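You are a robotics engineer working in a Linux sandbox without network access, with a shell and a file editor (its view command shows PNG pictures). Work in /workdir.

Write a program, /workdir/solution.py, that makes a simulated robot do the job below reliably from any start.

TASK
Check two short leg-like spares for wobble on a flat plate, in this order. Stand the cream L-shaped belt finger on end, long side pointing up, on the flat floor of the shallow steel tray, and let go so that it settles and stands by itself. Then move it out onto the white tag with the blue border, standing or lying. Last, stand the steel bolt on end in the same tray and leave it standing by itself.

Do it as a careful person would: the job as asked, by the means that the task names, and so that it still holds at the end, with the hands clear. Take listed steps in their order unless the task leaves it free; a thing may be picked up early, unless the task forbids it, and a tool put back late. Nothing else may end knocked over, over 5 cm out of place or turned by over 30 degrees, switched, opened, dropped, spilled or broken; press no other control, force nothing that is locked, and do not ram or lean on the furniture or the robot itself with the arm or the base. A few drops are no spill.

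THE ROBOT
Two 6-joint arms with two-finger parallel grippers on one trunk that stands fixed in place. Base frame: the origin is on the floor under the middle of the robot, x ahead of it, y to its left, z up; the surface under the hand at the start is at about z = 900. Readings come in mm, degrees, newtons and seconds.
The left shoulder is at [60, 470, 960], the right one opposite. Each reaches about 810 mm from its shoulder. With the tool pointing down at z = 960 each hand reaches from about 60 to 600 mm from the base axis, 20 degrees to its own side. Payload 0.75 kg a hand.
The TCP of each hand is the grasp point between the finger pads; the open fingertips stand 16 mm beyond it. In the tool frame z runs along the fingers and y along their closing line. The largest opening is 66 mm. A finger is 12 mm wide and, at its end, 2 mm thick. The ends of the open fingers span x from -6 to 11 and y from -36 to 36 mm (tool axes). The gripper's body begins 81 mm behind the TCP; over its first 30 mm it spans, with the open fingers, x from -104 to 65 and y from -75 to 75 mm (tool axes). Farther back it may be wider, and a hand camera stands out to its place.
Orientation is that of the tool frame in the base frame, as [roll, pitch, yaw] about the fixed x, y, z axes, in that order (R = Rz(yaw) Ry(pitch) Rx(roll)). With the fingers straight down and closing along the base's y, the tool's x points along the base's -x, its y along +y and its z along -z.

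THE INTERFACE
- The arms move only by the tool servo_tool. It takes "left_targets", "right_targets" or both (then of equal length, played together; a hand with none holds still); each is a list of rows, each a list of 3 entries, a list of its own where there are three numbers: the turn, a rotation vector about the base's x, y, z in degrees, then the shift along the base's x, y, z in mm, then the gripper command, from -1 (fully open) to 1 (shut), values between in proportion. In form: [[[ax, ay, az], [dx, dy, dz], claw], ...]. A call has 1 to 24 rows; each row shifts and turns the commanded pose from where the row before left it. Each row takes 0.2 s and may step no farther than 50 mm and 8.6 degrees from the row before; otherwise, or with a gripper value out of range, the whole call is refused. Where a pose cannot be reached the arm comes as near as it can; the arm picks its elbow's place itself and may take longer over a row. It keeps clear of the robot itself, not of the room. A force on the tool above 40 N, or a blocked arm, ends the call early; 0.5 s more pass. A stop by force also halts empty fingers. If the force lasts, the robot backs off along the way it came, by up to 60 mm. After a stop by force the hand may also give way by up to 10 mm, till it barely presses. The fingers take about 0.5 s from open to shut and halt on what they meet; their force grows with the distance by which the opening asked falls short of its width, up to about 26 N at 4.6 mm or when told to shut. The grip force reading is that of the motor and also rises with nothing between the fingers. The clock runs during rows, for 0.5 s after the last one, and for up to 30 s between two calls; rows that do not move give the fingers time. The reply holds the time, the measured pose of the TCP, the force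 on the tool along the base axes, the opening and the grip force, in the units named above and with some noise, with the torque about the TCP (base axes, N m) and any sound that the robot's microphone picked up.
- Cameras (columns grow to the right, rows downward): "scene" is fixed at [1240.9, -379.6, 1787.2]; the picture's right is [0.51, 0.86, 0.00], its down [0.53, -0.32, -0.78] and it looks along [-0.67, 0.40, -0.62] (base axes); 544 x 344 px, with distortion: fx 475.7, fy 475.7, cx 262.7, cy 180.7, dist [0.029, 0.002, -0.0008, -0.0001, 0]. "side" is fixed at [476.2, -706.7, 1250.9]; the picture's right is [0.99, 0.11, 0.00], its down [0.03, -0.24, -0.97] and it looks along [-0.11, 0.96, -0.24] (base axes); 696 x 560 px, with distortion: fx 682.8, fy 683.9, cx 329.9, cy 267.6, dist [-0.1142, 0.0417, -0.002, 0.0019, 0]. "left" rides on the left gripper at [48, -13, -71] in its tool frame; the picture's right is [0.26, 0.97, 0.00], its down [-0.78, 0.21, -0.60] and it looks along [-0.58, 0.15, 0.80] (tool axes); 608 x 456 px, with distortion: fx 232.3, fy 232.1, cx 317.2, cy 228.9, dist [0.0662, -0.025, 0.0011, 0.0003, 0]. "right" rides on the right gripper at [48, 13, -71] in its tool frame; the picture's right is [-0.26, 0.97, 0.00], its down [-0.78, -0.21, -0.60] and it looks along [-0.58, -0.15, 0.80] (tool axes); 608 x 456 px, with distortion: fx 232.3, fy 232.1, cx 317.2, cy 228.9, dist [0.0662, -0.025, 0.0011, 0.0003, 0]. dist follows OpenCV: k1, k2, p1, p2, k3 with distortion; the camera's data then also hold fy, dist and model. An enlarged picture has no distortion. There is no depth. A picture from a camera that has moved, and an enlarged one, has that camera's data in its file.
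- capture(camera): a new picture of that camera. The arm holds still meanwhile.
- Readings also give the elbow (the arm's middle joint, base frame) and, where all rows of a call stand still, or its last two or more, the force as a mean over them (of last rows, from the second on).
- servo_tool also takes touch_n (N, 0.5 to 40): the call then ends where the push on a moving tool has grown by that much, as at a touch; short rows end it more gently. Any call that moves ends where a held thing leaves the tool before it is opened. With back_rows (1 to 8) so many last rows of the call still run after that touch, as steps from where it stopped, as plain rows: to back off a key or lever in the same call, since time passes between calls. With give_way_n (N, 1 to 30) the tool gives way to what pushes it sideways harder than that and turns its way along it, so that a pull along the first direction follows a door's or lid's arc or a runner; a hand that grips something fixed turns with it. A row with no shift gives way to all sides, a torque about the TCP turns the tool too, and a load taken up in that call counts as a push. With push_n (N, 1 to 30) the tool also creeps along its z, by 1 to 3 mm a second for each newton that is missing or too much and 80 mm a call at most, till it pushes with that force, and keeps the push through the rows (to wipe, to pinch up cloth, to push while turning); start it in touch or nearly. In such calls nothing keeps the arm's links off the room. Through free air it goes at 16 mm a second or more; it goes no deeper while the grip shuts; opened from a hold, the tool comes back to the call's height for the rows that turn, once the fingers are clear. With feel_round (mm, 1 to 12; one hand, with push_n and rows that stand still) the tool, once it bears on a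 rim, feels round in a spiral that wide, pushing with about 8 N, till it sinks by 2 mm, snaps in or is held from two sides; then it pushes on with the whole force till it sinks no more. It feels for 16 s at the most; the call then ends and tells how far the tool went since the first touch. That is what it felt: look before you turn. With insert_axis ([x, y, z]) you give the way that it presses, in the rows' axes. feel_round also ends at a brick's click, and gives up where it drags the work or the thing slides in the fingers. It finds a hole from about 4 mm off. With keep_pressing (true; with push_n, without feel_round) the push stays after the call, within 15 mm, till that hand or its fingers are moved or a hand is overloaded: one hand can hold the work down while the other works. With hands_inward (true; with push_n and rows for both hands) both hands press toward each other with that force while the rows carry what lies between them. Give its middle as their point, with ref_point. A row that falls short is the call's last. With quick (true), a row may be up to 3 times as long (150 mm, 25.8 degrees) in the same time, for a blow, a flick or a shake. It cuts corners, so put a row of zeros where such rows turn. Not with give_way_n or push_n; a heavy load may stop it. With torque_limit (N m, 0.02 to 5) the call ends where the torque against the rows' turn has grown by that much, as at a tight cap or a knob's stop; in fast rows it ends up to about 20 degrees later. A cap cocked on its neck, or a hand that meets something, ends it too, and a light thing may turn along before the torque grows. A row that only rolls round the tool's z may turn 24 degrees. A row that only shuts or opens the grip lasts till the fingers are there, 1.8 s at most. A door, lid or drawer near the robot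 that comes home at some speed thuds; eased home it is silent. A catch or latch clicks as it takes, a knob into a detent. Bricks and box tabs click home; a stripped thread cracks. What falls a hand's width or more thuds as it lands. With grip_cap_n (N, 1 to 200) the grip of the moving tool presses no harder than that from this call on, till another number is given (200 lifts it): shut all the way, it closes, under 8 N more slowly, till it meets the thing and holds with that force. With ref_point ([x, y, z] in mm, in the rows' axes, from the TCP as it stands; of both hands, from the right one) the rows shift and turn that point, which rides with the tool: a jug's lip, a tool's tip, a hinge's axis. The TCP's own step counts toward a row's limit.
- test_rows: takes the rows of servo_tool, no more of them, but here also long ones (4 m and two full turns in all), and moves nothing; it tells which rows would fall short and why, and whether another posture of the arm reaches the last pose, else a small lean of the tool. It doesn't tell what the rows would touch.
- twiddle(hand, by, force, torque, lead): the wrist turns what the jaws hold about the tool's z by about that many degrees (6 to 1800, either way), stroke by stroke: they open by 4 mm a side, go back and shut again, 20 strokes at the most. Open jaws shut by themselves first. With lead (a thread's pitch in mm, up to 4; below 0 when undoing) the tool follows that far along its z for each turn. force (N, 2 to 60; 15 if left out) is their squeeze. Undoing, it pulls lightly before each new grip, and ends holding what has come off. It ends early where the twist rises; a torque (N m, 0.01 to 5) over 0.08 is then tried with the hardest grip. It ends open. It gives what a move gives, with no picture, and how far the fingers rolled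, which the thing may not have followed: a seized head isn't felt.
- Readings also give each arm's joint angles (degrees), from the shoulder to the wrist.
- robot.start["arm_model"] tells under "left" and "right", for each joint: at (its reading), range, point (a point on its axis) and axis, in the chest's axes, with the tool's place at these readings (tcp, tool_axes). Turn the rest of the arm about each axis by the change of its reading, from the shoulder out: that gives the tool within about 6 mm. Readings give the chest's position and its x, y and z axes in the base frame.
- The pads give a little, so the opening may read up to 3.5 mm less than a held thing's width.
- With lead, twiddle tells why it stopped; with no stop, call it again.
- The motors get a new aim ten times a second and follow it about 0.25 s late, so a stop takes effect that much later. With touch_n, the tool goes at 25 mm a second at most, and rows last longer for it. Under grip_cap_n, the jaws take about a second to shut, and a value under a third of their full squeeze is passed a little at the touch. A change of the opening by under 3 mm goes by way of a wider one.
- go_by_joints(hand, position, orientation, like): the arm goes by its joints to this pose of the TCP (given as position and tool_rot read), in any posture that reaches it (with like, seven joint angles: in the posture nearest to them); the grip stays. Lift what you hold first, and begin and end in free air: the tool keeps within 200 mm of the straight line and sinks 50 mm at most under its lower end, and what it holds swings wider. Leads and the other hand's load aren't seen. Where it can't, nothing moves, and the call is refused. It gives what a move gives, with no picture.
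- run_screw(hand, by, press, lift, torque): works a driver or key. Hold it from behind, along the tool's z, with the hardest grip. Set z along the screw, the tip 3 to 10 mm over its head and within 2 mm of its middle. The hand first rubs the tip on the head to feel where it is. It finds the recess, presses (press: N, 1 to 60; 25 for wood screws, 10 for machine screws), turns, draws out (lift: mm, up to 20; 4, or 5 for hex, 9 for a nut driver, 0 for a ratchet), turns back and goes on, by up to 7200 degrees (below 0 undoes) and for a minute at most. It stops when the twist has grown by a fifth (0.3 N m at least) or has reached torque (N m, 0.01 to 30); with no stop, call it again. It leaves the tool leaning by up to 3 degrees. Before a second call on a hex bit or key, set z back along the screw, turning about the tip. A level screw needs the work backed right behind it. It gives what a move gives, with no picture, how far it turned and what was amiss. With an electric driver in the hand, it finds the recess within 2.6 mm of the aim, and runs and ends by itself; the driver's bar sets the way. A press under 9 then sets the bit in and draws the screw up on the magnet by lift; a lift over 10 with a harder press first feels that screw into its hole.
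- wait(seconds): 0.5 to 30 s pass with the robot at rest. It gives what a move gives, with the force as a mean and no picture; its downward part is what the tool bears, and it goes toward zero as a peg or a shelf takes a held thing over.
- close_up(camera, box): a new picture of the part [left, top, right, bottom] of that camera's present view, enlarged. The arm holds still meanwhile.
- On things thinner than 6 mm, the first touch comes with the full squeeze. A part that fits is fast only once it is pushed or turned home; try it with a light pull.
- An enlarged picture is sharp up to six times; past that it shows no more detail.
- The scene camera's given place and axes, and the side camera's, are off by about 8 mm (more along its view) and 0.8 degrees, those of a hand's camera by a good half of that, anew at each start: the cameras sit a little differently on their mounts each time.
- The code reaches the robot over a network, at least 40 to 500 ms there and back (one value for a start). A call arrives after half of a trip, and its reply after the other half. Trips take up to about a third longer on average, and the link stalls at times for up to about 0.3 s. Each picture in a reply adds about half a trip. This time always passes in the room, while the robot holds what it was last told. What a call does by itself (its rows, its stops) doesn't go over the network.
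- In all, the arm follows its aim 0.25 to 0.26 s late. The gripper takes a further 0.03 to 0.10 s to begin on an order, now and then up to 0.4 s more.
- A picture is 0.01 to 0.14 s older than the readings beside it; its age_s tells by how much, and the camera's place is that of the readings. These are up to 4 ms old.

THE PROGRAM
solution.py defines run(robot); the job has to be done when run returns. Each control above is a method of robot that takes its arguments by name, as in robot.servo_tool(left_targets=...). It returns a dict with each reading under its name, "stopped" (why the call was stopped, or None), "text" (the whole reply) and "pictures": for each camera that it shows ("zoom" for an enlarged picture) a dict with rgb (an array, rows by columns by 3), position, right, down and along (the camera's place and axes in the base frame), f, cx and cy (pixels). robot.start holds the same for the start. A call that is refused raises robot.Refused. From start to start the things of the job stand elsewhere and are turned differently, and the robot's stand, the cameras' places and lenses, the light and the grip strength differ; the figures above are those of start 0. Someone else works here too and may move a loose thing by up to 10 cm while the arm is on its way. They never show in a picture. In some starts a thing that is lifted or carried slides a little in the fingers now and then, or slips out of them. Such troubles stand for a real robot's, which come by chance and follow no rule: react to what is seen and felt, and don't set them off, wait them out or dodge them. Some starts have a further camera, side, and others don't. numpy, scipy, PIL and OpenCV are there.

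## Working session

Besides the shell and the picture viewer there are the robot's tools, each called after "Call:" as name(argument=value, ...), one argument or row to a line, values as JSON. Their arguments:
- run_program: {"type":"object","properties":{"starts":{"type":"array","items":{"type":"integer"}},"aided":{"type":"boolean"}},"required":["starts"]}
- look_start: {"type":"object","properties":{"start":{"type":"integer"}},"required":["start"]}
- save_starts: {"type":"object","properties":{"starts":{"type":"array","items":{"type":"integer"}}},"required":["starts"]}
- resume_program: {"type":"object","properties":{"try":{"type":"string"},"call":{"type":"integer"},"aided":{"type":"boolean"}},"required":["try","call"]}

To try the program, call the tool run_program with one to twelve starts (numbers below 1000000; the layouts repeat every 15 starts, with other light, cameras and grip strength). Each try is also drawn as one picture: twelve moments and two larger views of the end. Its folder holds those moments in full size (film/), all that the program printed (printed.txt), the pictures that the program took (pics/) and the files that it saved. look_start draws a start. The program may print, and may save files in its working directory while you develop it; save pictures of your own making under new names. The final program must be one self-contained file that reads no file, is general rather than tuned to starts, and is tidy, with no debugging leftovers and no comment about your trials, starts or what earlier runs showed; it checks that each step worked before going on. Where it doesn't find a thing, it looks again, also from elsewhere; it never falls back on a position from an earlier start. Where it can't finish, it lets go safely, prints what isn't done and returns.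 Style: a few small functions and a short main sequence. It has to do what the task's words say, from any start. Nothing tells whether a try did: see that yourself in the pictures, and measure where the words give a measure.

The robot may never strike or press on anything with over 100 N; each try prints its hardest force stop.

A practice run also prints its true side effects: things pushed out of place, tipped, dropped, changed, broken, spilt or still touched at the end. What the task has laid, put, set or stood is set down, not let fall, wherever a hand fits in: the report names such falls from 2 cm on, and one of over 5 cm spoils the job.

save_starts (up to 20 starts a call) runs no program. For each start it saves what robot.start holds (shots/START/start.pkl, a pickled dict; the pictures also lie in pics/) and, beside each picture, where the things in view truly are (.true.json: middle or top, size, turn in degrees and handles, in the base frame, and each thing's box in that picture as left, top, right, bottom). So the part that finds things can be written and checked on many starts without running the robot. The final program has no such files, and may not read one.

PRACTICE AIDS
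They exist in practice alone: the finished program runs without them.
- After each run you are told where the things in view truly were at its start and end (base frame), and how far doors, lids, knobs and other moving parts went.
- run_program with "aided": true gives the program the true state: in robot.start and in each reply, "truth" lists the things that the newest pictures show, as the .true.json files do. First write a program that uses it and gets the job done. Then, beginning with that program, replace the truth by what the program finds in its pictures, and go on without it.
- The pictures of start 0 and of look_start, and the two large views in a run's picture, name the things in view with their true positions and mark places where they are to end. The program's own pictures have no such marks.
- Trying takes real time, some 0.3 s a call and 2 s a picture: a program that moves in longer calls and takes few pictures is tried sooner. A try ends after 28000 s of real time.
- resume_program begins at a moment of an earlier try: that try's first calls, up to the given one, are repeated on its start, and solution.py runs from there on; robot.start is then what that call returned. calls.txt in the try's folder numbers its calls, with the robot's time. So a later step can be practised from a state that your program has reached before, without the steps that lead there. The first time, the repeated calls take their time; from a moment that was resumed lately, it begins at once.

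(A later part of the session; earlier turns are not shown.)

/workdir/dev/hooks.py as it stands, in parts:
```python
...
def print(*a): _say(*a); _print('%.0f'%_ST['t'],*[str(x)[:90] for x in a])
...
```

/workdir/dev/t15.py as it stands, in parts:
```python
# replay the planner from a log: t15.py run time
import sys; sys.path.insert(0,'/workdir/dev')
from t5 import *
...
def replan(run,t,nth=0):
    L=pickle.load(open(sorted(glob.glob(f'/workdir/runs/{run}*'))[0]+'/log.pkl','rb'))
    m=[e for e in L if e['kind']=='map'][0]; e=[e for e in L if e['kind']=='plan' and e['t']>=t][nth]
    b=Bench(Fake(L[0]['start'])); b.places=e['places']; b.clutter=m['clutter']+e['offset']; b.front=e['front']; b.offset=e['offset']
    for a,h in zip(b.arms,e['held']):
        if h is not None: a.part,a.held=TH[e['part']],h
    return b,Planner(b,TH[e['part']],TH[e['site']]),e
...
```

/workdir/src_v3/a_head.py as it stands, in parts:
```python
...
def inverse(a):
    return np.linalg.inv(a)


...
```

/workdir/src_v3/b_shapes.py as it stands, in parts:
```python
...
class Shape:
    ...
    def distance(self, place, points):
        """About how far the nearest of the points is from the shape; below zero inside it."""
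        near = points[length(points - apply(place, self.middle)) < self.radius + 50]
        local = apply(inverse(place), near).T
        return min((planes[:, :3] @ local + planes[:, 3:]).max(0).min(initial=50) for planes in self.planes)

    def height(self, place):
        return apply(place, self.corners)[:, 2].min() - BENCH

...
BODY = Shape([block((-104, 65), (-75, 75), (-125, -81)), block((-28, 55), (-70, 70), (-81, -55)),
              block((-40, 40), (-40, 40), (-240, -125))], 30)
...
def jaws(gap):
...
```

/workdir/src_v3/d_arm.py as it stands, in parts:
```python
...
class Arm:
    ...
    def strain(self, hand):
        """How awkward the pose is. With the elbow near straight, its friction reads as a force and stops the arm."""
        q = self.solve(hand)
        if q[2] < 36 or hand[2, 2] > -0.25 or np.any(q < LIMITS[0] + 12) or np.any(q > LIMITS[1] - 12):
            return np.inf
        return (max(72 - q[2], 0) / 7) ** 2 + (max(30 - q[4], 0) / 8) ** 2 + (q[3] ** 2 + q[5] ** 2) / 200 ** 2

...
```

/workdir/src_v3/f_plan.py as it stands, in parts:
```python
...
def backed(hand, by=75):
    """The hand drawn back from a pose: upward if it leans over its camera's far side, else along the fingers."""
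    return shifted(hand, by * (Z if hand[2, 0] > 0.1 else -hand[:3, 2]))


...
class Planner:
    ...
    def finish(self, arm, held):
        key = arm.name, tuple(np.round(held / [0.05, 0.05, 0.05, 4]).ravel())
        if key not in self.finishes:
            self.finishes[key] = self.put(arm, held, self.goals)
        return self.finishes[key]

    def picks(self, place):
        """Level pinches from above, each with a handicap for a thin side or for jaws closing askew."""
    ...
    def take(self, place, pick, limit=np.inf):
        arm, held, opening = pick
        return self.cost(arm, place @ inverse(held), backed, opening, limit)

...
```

```bash
cd /workdir && cat dev/t5.py | head -60; cat > dev/t17.py <<'E'
import sys; sys.path.insert(0,'/workdir/dev')
from t15 import *
np.set_printoptions(precision=2,suppress=True,linewidth=200)
for run,t in (('015_start60',170),('015_start63',125)):
    b,p,e=replan(run,t); pl=b.places[p.part.name]; tr=b.places['tray']
    print(run,e['t'],'part in tray frame\n',inverse(tr)@pl)
    print('height',p.part.shape.height(pl))
    for h,pick in p.picks(pl):
        arm,held,op=pick; hand=pl@inverse(held)
        print(arm.name,op,'z',hand[:3,2],'y',hand[:3,1],'strain %.1f %.1f'%(arm.strain(hand),arm.strain(backed(hand))),'bodyh %.0f'%BODY.height(hand),'jawd %.1f'%jaws(op).distance(hand,p.points),'take %.1f'%p.take(pl,pick),'fin %.1f'%p.finish(arm,held)[0])
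E
python dev/t17.py
```

```text
# planner on the true layouts
import sys,time,pickle,json,glob
exec(''.join(open(f).read() for f in sorted(glob.glob('/workdir/src/[a-g]_*.py'))))
np.set_printoptions(precision=1,suppress=True,linewidth=200)
def truth0(s):
    d={}
    for f in glob.glob(f'/workdir/shots/{s}/pics/*.true.json'):
        for t in json.load(open(f))['things']: d[t['name']]=t
    return d
class Fake:
    def __init__(s,st): s.start=st
    def close_up(s,camera,box):
        p=s.start['pictures'][camera]; K=np.array([[p['f'],0,p['cx']],[0,p['fy'],p['cy']],[0,0,1]])
        p=dict(p,rgb=cv2.undistort(p['rgb'],K,np.array(p['dist']))); l,t,r,b=box; k=min(p['rgb'].shape[1]/(r-l),p['rgb'].shape[0]/(b-t))
        p['rgb']=cv2.resize(p['rgb'][t:b,l:r],None,fx=k,fy=k,interpolation=cv2.INTER_CUBIC); p['f']*=k; p['cx']=(p['cx']-l+.5)*k-.5; p['cy']=(p['cy']-t+.5)*k-.5
        return {'pictures':{'zoom':p}}
def mkbench(s):
    b=Bench(Fake(pickle.load(open(f'/workdir/shots/{s}/start.pkl','rb')))); tr=truth0(s); c=np.array(tr['weighing tray']['centre'])
    b.places={'tray':TRAY.shape.resting(np.eye(3),c),'tag':TAG.shape.resting(spin(Z,tr['batch tag']['yaw']),np.array(tr['batch tag']['centre'])),
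      'belt finger':FINGER.shape.resting(spin(Z,-90)@FINGER.rests[1],c+[-28,-131,0]),'bolt':BOLT.shape.resting(spin(Z,180)@BOLT.rests[1],c+[-20,150,0])}
    b.survey=lambda t:None; b.map_clutter()
    for t in (TRAY,TAG,FINGER,BOLT):
        L=apply(inverse(b.places[t.name]),b.clutter); lo,hi=t.shape.corners.min(0)-35,t.shape.corners.max(0)+35
        b.clutter=b.clutter[~(np.all((L>lo)&(L<hi),1)&(b.clutter[:,2]<945))]
    b.front=c[0]-125
    return b
def desc(a,h): q=a.solve(h); return 't%3.0f e%3.0f w%3.0f%s'%(heading(-h[2,2],-h[2,0]),q[2],q[4],'*' if abs(h[2,1])>.1 else '')
def sim(b,part,site):
    for k in range(3):
        t=time.time(); p=Planner(b,part,site); a,held,op=p.choose_pick(); h=b.places[part.name]@inverse(held); a.held=held; a.part=part
        g,fin=Planner(b,part,site).choose_goal(a); a.part=None
        print(' |',part.name[-6:-3]+a.name[0].upper(),desc(a,h),'c%.0f'%p.cost(a,h,backed,op),'>' if fin else '~%s'%apply(g,part.shape.middle)[:2].round(),desc(a,g@inverse(held)),'c%.0f'%p.cost(a,g@inverse(held),lookout,40),'%.0fs'%(time.time()-t),end=''); b.places[part.name]=g
        if fin: break
if __name__=='__main__':
  for s in map(int,sys.argv[1:]):
    b=mkbench(s); print('\n%2d'%s,b.front,end='')
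    for part,site in ((FINGER,TRAY),(FINGER,TAG),(BOLT,TRAY)): sim(b,part,site)
015_start60 172.1 part in tray frame
 [[ -0.32  -0.41   0.86 -98.46]
 [  0.03  -0.91  -0.42  -5.68]
 [  0.95  -0.11   0.3    0.36]
 [  0.     0.     0.     1.  ]]
height 0.0
left 46 z [-0.51  0.33 -0.8 ] y [0.41 0.9  0.11] strain inf inf bodyh 17 jawd -0.9 take inf fin 0.0
right 46 z [-0.51  0.33 -0.8 ] y [0.41 0.9  0.11] strain inf inf bodyh 17 jawd -0.9 take inf fin 12.4
left 46 z [-0.51  0.33 -0.8 ] y [-0.41 -0.9  -0.11] strain inf inf bodyh 27 jawd -0.9 take inf fin 0.3
right 46 z [-0.51  0.33 -0.8 ] y [-0.41 -0.9  -0.11] strain inf inf bodyh 27 jawd -0.9 take inf fin 14.0
left 46 z [-0.34  0.26 -0.9 ] y [0.41 0.9  0.11] strain inf inf bodyh 44 jawd -0.9 take inf fin 0.2
right 46 z [-0.34  0.26 -0.9 ] y [0.41 0.9  0.11] strain inf inf bodyh 44 jawd -0.9 take inf fin 3.0
left 46 z [-0.34  0.26 -0.9 ] y [-0.41 -0.9  -0.11] strain inf inf bodyh 43 jawd -0.9 take inf fin 0.2
right 46 z [-0.34  0.26 -0.9 ] y [-0.41 -0.9  -0.11] strain inf inf bodyh 43 jawd -0.9 take inf fin 3.7
left 46 z [-0.25  0.23 -0.94] y [0.41 0.9  0.11] strain inf inf bodyh 58 jawd -0.9 take inf fin 0.3
right 46 z [-0.25  0.23 -0.94] y [0.41 0.9  0.11] strain inf inf bodyh 58 jawd -0.9 take inf fin 3.1
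left 46 z [-0.25  0.23 -0.94] y [-0.41 -0.9  -0.11] strain inf inf bodyh 50 jawd -0.9 take inf fin 5.1
right 46 z [-0.25  0.23 -0.94] y [-0.41 -0.9  -0.11] strain inf inf bodyh 50 jawd -0.9 take inf fin 7.1
left 46 z [-0.16  0.19 -0.97] y [0.41 0.9  0.11] strain 22.8 inf bodyh 63 jawd -0.8 take inf fin 0.9
right 46 z [-0.16  0.19 -0.97] y [0.41 0.9  0.11] strain inf inf bodyh 63 jawd -0.8 take inf fin 3.5
left 46 z [-0.16  0.19 -0.97] y [-0.41 -0.9  -0.11] strain 21.7 inf bodyh 58 jawd -0.8 take inf fin inf
right 46 z [-0.16  0.19 -0.97] y [-0.41 -0.9  -0.11] strain inf inf bodyh 58 jawd -0.8 take inf fin inf
left 46 z [-0.06  0.15 -0.99] y [0.41 0.9  0.11] strain 10.0 inf bodyh 67 jawd -0.8 take inf fin 1.8
right 46 z [-0.06  0.15 -0.99] y [0.41 0.9  0.11] strain inf inf bodyh 67 jawd -0.8 take inf fin 5.7
left 46 z [-0.06  0.15 -0.99] y [-0.41 -0.9  -0.11] strain 9.8 inf bodyh 64 jawd -0.8 take inf fin inf
right 46 z [-0.06  0.15 -0.99] y [-0.41 -0.9  -0.11] strain inf inf bodyh 64 jawd -0.8 take inf fin inf
left 46 z [ 0.31 -0.03 -0.95] y [0.41 0.9  0.11] strain 0.0 0.0 bodyh 52 jawd -0.7 take 44.5 fin inf
right 46 z [ 0.31 -0.03 -0.95] y [0.41 0.9  0.11] strain inf inf bodyh 52 jawd -0.7 take inf fin inf
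left 46 z [ 0.31 -0.03 -0.95] y [-0.41 -0.9  -0.11] strain 0.5 0.6 bodyh 60 jawd -0.7 take 45.1 fin inf
right 46 z [ 0.31 -0.03 -0.95] y [-0.41 -0.9  -0.11] strain inf inf bodyh 60 jawd -0.7 take inf fin inf
left 46 z [ 0.52 -0.14 -0.84] y [0.41 0.9  0.11] strain 0.1 0.1 bodyh 33 jawd -0.6 take 43.2 fin inf
right 46 z [ 0.52 -0.14 -0.84] y [0.41 0.9  0.11] strain inf inf bodyh 33 jawd -0.6 take inf fin inf
left 46 z [ 0.52 -0.14 -0.84] y [-0.41 -0.9  -0.11] strain 0.4 0.5 bodyh 28 jawd -0.6 take 43.6 fin inf
right 46 z [ 0.52 -0.14 -0.84] y [-0.41 -0.9  -0.11] strain inf inf bodyh 28 jawd -0.6 take inf fin inf
left 46 z [ 0.7  -0.24 -0.68] y [0.41 0.9  0.11] strain 0.3 0.2 bodyh 12 jawd -0.5 take 60.3 fin inf
right 46 z [ 0.7  -0.24 -0.68] y [0.41 0.9  0.11] strain inf inf bodyh 12 jawd -0.5 take inf fin inf
left 46 z [ 0.7  -0.24 -0.68] y [-0.41 -0.9  -0.11] strain 0.3 0.4 bodyh -8 jawd -0.5 take inf fin inf
right 46 z [ 0.7  -0.24 -0.68] y [-0.41 -0.9  -0.11] strain inf inf bodyh -8 jawd -0.5 take inf fin inf
left 46 z [ 0.83 -0.32 -0.46] y [0.41 0.9  0.11] strain 0.6 0.5 bodyh -8 jawd -0.4 take inf fin inf
right 46 z [ 0.83 -0.32 -0.46] y [0.41 0.9  0.11] strain inf inf bodyh -8 jawd -0.4 take inf fin inf
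left 46 z [ 0.83 -0.32 -0.46] y [-0.41 -0.9  -0.11] strain 0.3 0.3 bodyh -42 jawd -0.4 take inf fin inf
right 46 z [ 0.83 -0.32 -0.46] y [-0.41 -0.9  -0.11] strain inf inf bodyh -42 jawd -0.4 take inf fin inf
015_start63 129.1 part in tray frame
 [[  0.28   0.13  -0.95   6.85]
 [ -0.03   0.99   0.13 -17.95]
 [  0.96  -0.01   0.28  -0.96]
 [  0.     0.     0.     1.  ]]
height 0.0
left 46 z [-0.62  0.09 -0.78] y [0.14 0.99 0.01] strain inf inf bodyh 17 jawd -1.8 take inf fin inf
right 46 z [-0.62  0.09 -0.78] y [0.14 0.99 0.01] strain inf inf bodyh 17 jawd -1.8 take inf fin 0.0
left 46 z [-0.62  0.09 -0.78] y [-0.14 -0.99 -0.01] strain inf inf bodyh 28 jawd -2.3 take inf fin inf
right 46 z [-0.62  0.09 -0.78] y [-0.14 -0.99 -0.01] strain inf inf bodyh 28 jawd -2.3 take inf fin 0.4
left 46 z [-0.45  0.07 -0.89] y [0.14 0.99 0.01] strain inf inf bodyh 45 jawd -1.8 take inf fin 10.4
right 46 z [-0.45  0.07 -0.89] y [0.14 0.99 0.01] strain inf inf bodyh 45 jawd -1.8 take inf fin 0.2
left 46 z [-0.45  0.07 -0.89] y [-0.14 -0.99 -0.01] strain inf inf bodyh 45 jawd -1.8 take inf fin 14.9
right 46 z [-0.45  0.07 -0.89] y [-0.14 -0.99 -0.01] strain inf inf bodyh 45 jawd -1.8 take inf fin 0.3
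left 46 z [-0.35  0.06 -0.93] y [0.14 0.99 0.01] strain inf inf bodyh 59 jawd -1.9 take inf fin 7.5
right 46 z [-0.35  0.06 -0.93] y [0.14 0.99 0.01] strain inf inf bodyh 59 jawd -1.9 take inf fin 0.3
left 46 z [-0.35  0.06 -0.93] y [-0.14 -0.99 -0.01] strain inf inf bodyh 52 jawd -1.9 take inf fin 15.5
right 46 z [-0.35  0.06 -0.93] y [-0.14 -0.99 -0.01] strain inf inf bodyh 52 jawd -1.9 take inf fin 5.2
left 46 z [-0.25  0.04 -0.97] y [0.14 0.99 0.01] strain inf inf bodyh 66 jawd -1.9 take inf fin 7.6
right 46 z [-0.25  0.04 -0.97] y [0.14 0.99 0.01] strain inf inf bodyh 66 jawd -1.9 take inf fin 1.0
left 46 z [-0.25  0.04 -0.97] y [-0.14 -0.99 -0.01] strain inf inf bodyh 60 jawd -1.9 take inf fin inf
right 46 z [-0.25  0.04 -0.97] y [-0.14 -0.99 -0.01] strain inf inf bodyh 60 jawd -1.9 take inf fin inf
left 46 z [-0.15  0.03 -0.99] y [0.14 0.99 0.01] strain inf inf bodyh 70 jawd -2.0 take inf fin 8.7
right 46 z [-0.15  0.03 -0.99] y [0.14 0.99 0.01] strain inf inf bodyh 70 jawd -2.0 take inf fin 1.8
left 46 z [-0.15  0.03 -0.99] y [-0.14 -0.99 -0.01] strain inf inf bodyh 67 jawd -2.0 take inf fin inf
right 46 z [-0.15  0.03 -0.99] y [-0.14 -0.99 -0.01] strain inf inf bodyh 67 jawd -2.0 take inf fin inf
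left 46 z [ 0.26 -0.03 -0.97] y [0.14 0.99 0.01] strain inf inf bodyh 59 jawd -1.1 take inf fin inf
right 46 z [ 0.26 -0.03 -0.97] y [0.14 0.99 0.01] strain inf inf bodyh 59 jawd -1.1 take inf fin inf
left 46 z [ 0.26 -0.03 -0.97] y [-0.14 -0.99 -0.01] strain inf inf bodyh 66 jawd -1.5 take inf fin inf
right 46 z [ 0.26 -0.03 -0.97] y [-0.14 -0.99 -0.01] strain 26.0 inf bodyh 66 jawd -1.5 take inf fin inf
left 46 z [ 0.5  -0.06 -0.86] y [0.14 0.99 0.01] strain inf inf bodyh 40 jawd -0.7 take inf fin inf
right 46 z [ 0.5  -0.06 -0.86] y [0.14 0.99 0.01] strain 4.7 4.5 bodyh 40 jawd -0.7 take 52.2 fin inf
left 46 z [ 0.5  -0.06 -0.86] y [-0.14 -0.99 -0.01] strain inf inf bodyh 37 jawd -1.0 take inf fin inf
right 46 z [ 0.5  -0.06 -0.86] y [-0.14 -0.99 -0.01] strain 4.6 15.1 bodyh 37 jawd -1.0 take 63.9 fin inf
left 46 z [ 0.7  -0.09 -0.71] y [0.14 0.99 0.01] strain inf inf bodyh 20 jawd -0.4 take inf fin inf
right 46 z [ 0.7  -0.09 -0.71] y [0.14 0.99 0.01] strain 0.3 0.2 bodyh 20 jawd -0.4 take 76.0 fin inf
left 46 z [ 0.7  -0.09 -0.71] y [-0.14 -0.99 -0.01] strain inf inf bodyh 2 jawd -0.4 take inf fin inf
right 46 z [ 0.7  -0.09 -0.71] y [-0.14 -0.99 -0.01] strain 0.4 2.3 bodyh 2 jawd -0.4 take inf fin inf
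left 46 z [ 0.86 -0.12 -0.5 ] y [0.14 0.99 0.01] strain inf 17.4 bodyh -1 jawd -2.2 take inf fin inf
right 46 z [ 0.86 -0.12 -0.5 ] y [0.14 0.99 0.01] strain 0.4 0.4 bodyh -1 jawd -2.2 take inf fin inf
left 46 z [ 0.86 -0.12 -0.5 ] y [-0.14 -0.99 -0.01] strain inf inf bodyh -33 jawd -0.2 take inf fin inf
right 46 z [ 0.86 -0.12 -0.5 ] y [-0.14 -0.99 -0.01] strain 0.3 0.3 bodyh -33 jawd -0.2 take inf fin inf
```

```bash
cd /workdir && cat dev/tr.sh; grep -n "DROP\|TOPPLE\|Setback\|PICK\|GOAL\| grip \|FOUND tray\|FOUND bolt\|MODE" runs/015_start68/trace.txt | cut -c1-190 | sed -n 1,80p
```

```text
#!/bin/bash
# tr.sh run from to : brief trace
awk -v a=$2 -v b=$3 '{t=substr($0,2,5)+0} t>=a&&t<=b' /workdir/runs/$1*/trace.txt | sed -E 's/ +/ /g; s/\[ /[/g; s/ [0-9.]+s$//' | cut -c1-${4:-150}
1:[  0.0] MODE drop
8:[ 14.0] FOUND tray [ 492.8 -151.5  909.9] [ 492.8 -151.4  900.9] z[-0.01 -0.01  1.  ] x[1.   0.01 0.01]
20:[ 14.0] FOUND bolt [470.    0.9 907.3] [441.3   0.3 908.6] z[ 1.    0.02 -0.04] x[0.04 0.   1.  ]
23:[ 14.0] FOUND tray [ 492.8 -151.5  910. ] [ 492.9 -151.4  901. ] z[-0.01 -0.01  1.  ] x[1.   0.01 0.01]
26:[ 14.0] PICK belt finger right pitch 66 hand [ 466.6 -275.9  917.1] z[-0.01 -0.39 -0.92] x[-0.   -0.92  0.39] 0.9s
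31:[ 54.8] Setback: the belt finger has moved.
34:[ 65.8] FOUND tray [ 494.1 -177.7  910. ] [ 494.2 -177.6  901. ] z[-0.01 -0.01  1.  ] x[-1.   -0.   -0.01]
39:[ 65.8] PICK belt finger right pitch 66 hand [ 470.2 -353.6  917.1] z[-0.   -0.4  -0.92] x[ 0.01 -0.92  0.4 ] 0.9s
49:[100.4]  grip 0 gap 22.9 [ 464.3 -326.5  919.6]
54:[102.6] GOAL True [ 507.8 -152.9  901. ] z[0. 0. 1.] x[-1.  0.  0.] cost 0.6 0.0s
56:[112.3] DROP at 0.45
57:[113.3]  grip 50 gap 49.9 [ 481.  -281.1  988.3]
58:[114.3]  grip 0 gap 0.0 [ 480.9 -281.1  988.5]
61:[123.9] Setback: the belt finger has slipped out of the hand.
62:[127.4]  grip 4 gap 4.0 [ 436.7 -158.2 1008.3]
63:[128.4]  grip 24 gap 24.0 [ 436.7 -158.4 1009. ]
67:[137.7] FOUND tray [ 492.8 -152.9  909.9] [ 492.8 -152.8  900.9] z[-0.01 -0.01  1.  ] x[-1.   -0.01 -0.01]
72:[137.7] PICK belt finger right pitch 90 hand [ 491.9 -278.6  916.2] z[ 0.01  0.02 -1.  ] x[-0.92 -0.4  -0.02] 2.3s
82:[170.5]  grip 0 gap 23.0 [ 495.1 -282.2  915.8]
87:[173.9] GOAL False [ 523.1 -275.6  900. ] z[-0.71 -0.71  0.  ] x[0. 0. 1.] cost 0.6 1.8s
102:[211.7]  grip 27 gap 26.8 [ 482.3 -312.1  916.3]
103:[212.7]  grip 47 gap 45.6 [ 478.5 -307.3  916.8]
107:[222.8] FOUND tray [ 491.1 -153.8  909.9] [ 491.1 -153.7  900.9] z[-0.   -0.01  1.  ] x[-1.   -0.01 -0.  ]
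110:[222.8] PICK belt finger right pitch -54 hand [ 481.3 -316.   918.8] z[ 0.42  0.39 -0.82] x[-0.63 -0.53 -0.57] 0.7s
120:[247.3]  grip 0 gap 22.9 [ 479.  -303.4  915. ]
125:[250.9] GOAL True [ 486.8 -138.   901. ] z[0. 0. 1.] x[ 0.17 -0.98  0.  ] cost 1.0 0.0s
142:[288.3]  grip 27 gap 26.8 [ 484.4 -152.9  946.3]
143:[289.3]  grip 47 gap 46.8 [ 484.3 -153.   945.9]
147:[298.0] FOUND tray [ 489.1 -153.1  910. ] [ 489.1 -153.   901. ] z[-0.01 -0.01  1.  ] x[-1.   -0.01 -0.01]
154:[298.0] PICK belt finger right pitch 54 hand [ 480.2 -141.5  954.1] z[ 0.82  0.11 -0.56] x[-0.55 -0.09 -0.83] 1.3s
163:[324.9]  grip 0 gap 4.8 [ 485.2 -135.2  957.5]
168:[328.8] GOAL True [ 668.9 -162.5  901. ] z[0. 0. 1.] x[-0. -1.  0.] cost 1.1 0.0s
185:[355.4]  grip 9 gap 9.6 [ 669.3 -159.8  953.5]
186:[356.4]  grip 29 gap 28.6 [ 669.3 -159.9  953. ]
194:[366.9] FOUND tray [ 491.2 -153.   910. ] [ 491.2 -152.9  901. ] z[-0.01 -0.01  1.  ] x[-1.   -0.01 -0.01]
196:[366.9] FOUND bolt [468.4  -0.6 907.4] [439.7  -1.2 908.6] z[ 1.    0.02 -0.04] x[ 0.04 -0.    1.  ]
197:[366.9] PICK bolt left pitch 135 hand [471.3  -0.5 918.5] z[ 0.68  0.02 -0.74] x[-0.74 -0.01 -0.68] 10.2s
207:[409.4]  grip 0 gap 8.2 [481.7   0.3 916.6]
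212:[413.0] GOAL False [410.1  -1.8 908.7] z[-0.   -1.   -0.06] x[-0.   -0.06  1.  ] cost 8.4 8.3s
227:[452.0]  grip 12 gap 12.3 [409.7 -39.4 917.9]
228:[453.6]  grip 32 gap 32.1 [409.2 -39.8 918.5]
232:[464.3] FOUND tray [ 492.8 -152.9  909.9] [ 492.8 -152.8  900.9] z[-0.01 -0.01  1.  ] x[1.   0.01 0.01]
234:[464.3] FOUND bolt [407.7 -35.7 906.8] [407.6  -7.  908.8] z[ 0.   -1.   -0.07] x[-0.01 -0.07  1.  ]
235:[464.3] PICK bolt right pitch 66 hand [407.6 -54.9 916.9] z[ 0.01  0.47 -0.88] x[-0.    0.88  0.47] 3.8s
245:[493.9]  grip 0 gap 8.2 [407.7 -56.2 908.8]
250:[497.6] GOAL True [ 493.4 -152.8  901. ] z[0. 0. 1.] x[-0.98  0.17  0.  ] cost 1.0 0.0s
252:[508.1] DROP at 0.52
253:[509.6]  grip 50 gap 50.5 [ 403.9 -142.7  977.1]
254:[510.6]  grip 0 gap 0.0 [ 403.5 -142.4  976.7]
257:[518.9] Setback: the bolt has slipped out of the hand.
258:[522.6]  grip 4 gap 4.0 [ 426.3 -142.3  993.5]
259:[523.6]  grip 24 gap 24.0 [ 426.3 -142.4  993.6]
263:[533.1] FOUND tray [ 493.3 -152.9  909.9] [ 493.4 -152.8  900.9] z[-0.   -0.01  1.  ] x[1.   0.01 0.  ]
278:[533.1] FOUND tray [ 485.3 -143.1  909.2] [ 485.3 -143.1  900.2] z[ 0. -0.  1.] x[ 1.   -0.01 -0.  ]
299:[606.7] FOUND tray [ 489.1 -157.2  912.6] [ 489.3 -157.5  903.6] z[-0.02  0.03  1.  ] x[-1.   -0.05 -0.02]
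301:[606.7] FOUND bolt [ 429.1 -157.4  907.3] [ 419.  -130.6  909.8] z[ 0.35 -0.93 -0.09] x[ 0.03 -0.08  1.  ]
303:[616.3] PICK bolt right pitch 60 hand [ 436.4 -176.8  916.5] z[-0.2   0.54 -0.82] x[-0.29  0.77  0.58] 3.3s
313:[644.7]  grip 0 gap 11.1 [ 431.5 -168.9  910.7]
318:[648.2] GOAL True [ 488.7 -157.5  901. ] z[0. 0. 1.] x[-1.  0.  0.] cost 0.5 0.0s
352:[673.4] Setback: the tray cannot be seen.
357:[732.5] GOAL True [ 488.7 -157.5  901. ] z[0. 0. 1.] x[-0.98  0.17  0.  ] cost 0.5 0.0s
390:[750.4] Setback: the tray cannot be seen.
395:[802.5] GOAL True [ 488.7 -157.5  901. ] z[0. 0. 1.] x[-0.98  0.17  0.  ] cost 1.0 0.0s
427:[818.5] Setback: the tray cannot be seen.
432:[871.2] GOAL True [ 488.7 -157.5  901. ] z[0. 0. 1.] x[-0.98  0.17  0.  ] cost 2.0 0.0s
465:[885.4] Setback: the tray cannot be seen.
470:[934.5] GOAL True [ 488.7 -157.5  901. ] z[0. 0. 1.] x[-0.98  0.17  0.  ] cost 4.8 0.1s
503:[951.7] Setback: the tray cannot be seen.
508:[1009.6] GOAL True [ 488.7 -157.5  901. ] z[0. 0. 1.] x[-0.98  0.17  0.  ] cost 3.5 0.1s
542:[1026.7] Setback: the tray cannot be seen.
547:[1088.9] GOAL True [ 488.7 -157.5  901. ] z[0. 0. 1.] x[-0.98  0.17  0.  ] cost 6.0 0.1s
581:[1106.9] Setback: the tray cannot be seen.
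586:[1162.9] GOAL True [ 488.7 -157.5  901. ] z[0. 0. 1.] x[-0.98  0.17  0.  ] cost 7.8 0.2s
619:[1180.1] Setback: the tray cannot be seen.
621:[1257.2]  grip 15 gap 15.1 [ 412.9 -149.9  990.6]
622:[1258.2]  grip 35 gap 35.1 [ 412.8 -149.4  989.6]
627:[1267.8] FOUND tray [ 533.4 -131.   910.1] [ 533.5 -130.9  901.1] z[-0.01 -0.01  1.  ] x[-0.24 -0.97 -0.01]
631:[1267.8] FOUND bolt [ 392.2 -224.1  907.3] [ 417.4 -210.4  909.8] z[-0.88 -0.47 -0.09] x[-0.08 -0.04  1.  ]
632:[1267.8] PICK bolt right pitch 60 hand [ 373.9 -233.9  916.5] z[ 0.51  0.27 -0.82] x[0.72 0.39 0.58] 2.4s
642:[1309.4]  grip 0 gap 8.5 [ 372.1 -230.4  912.7]
```

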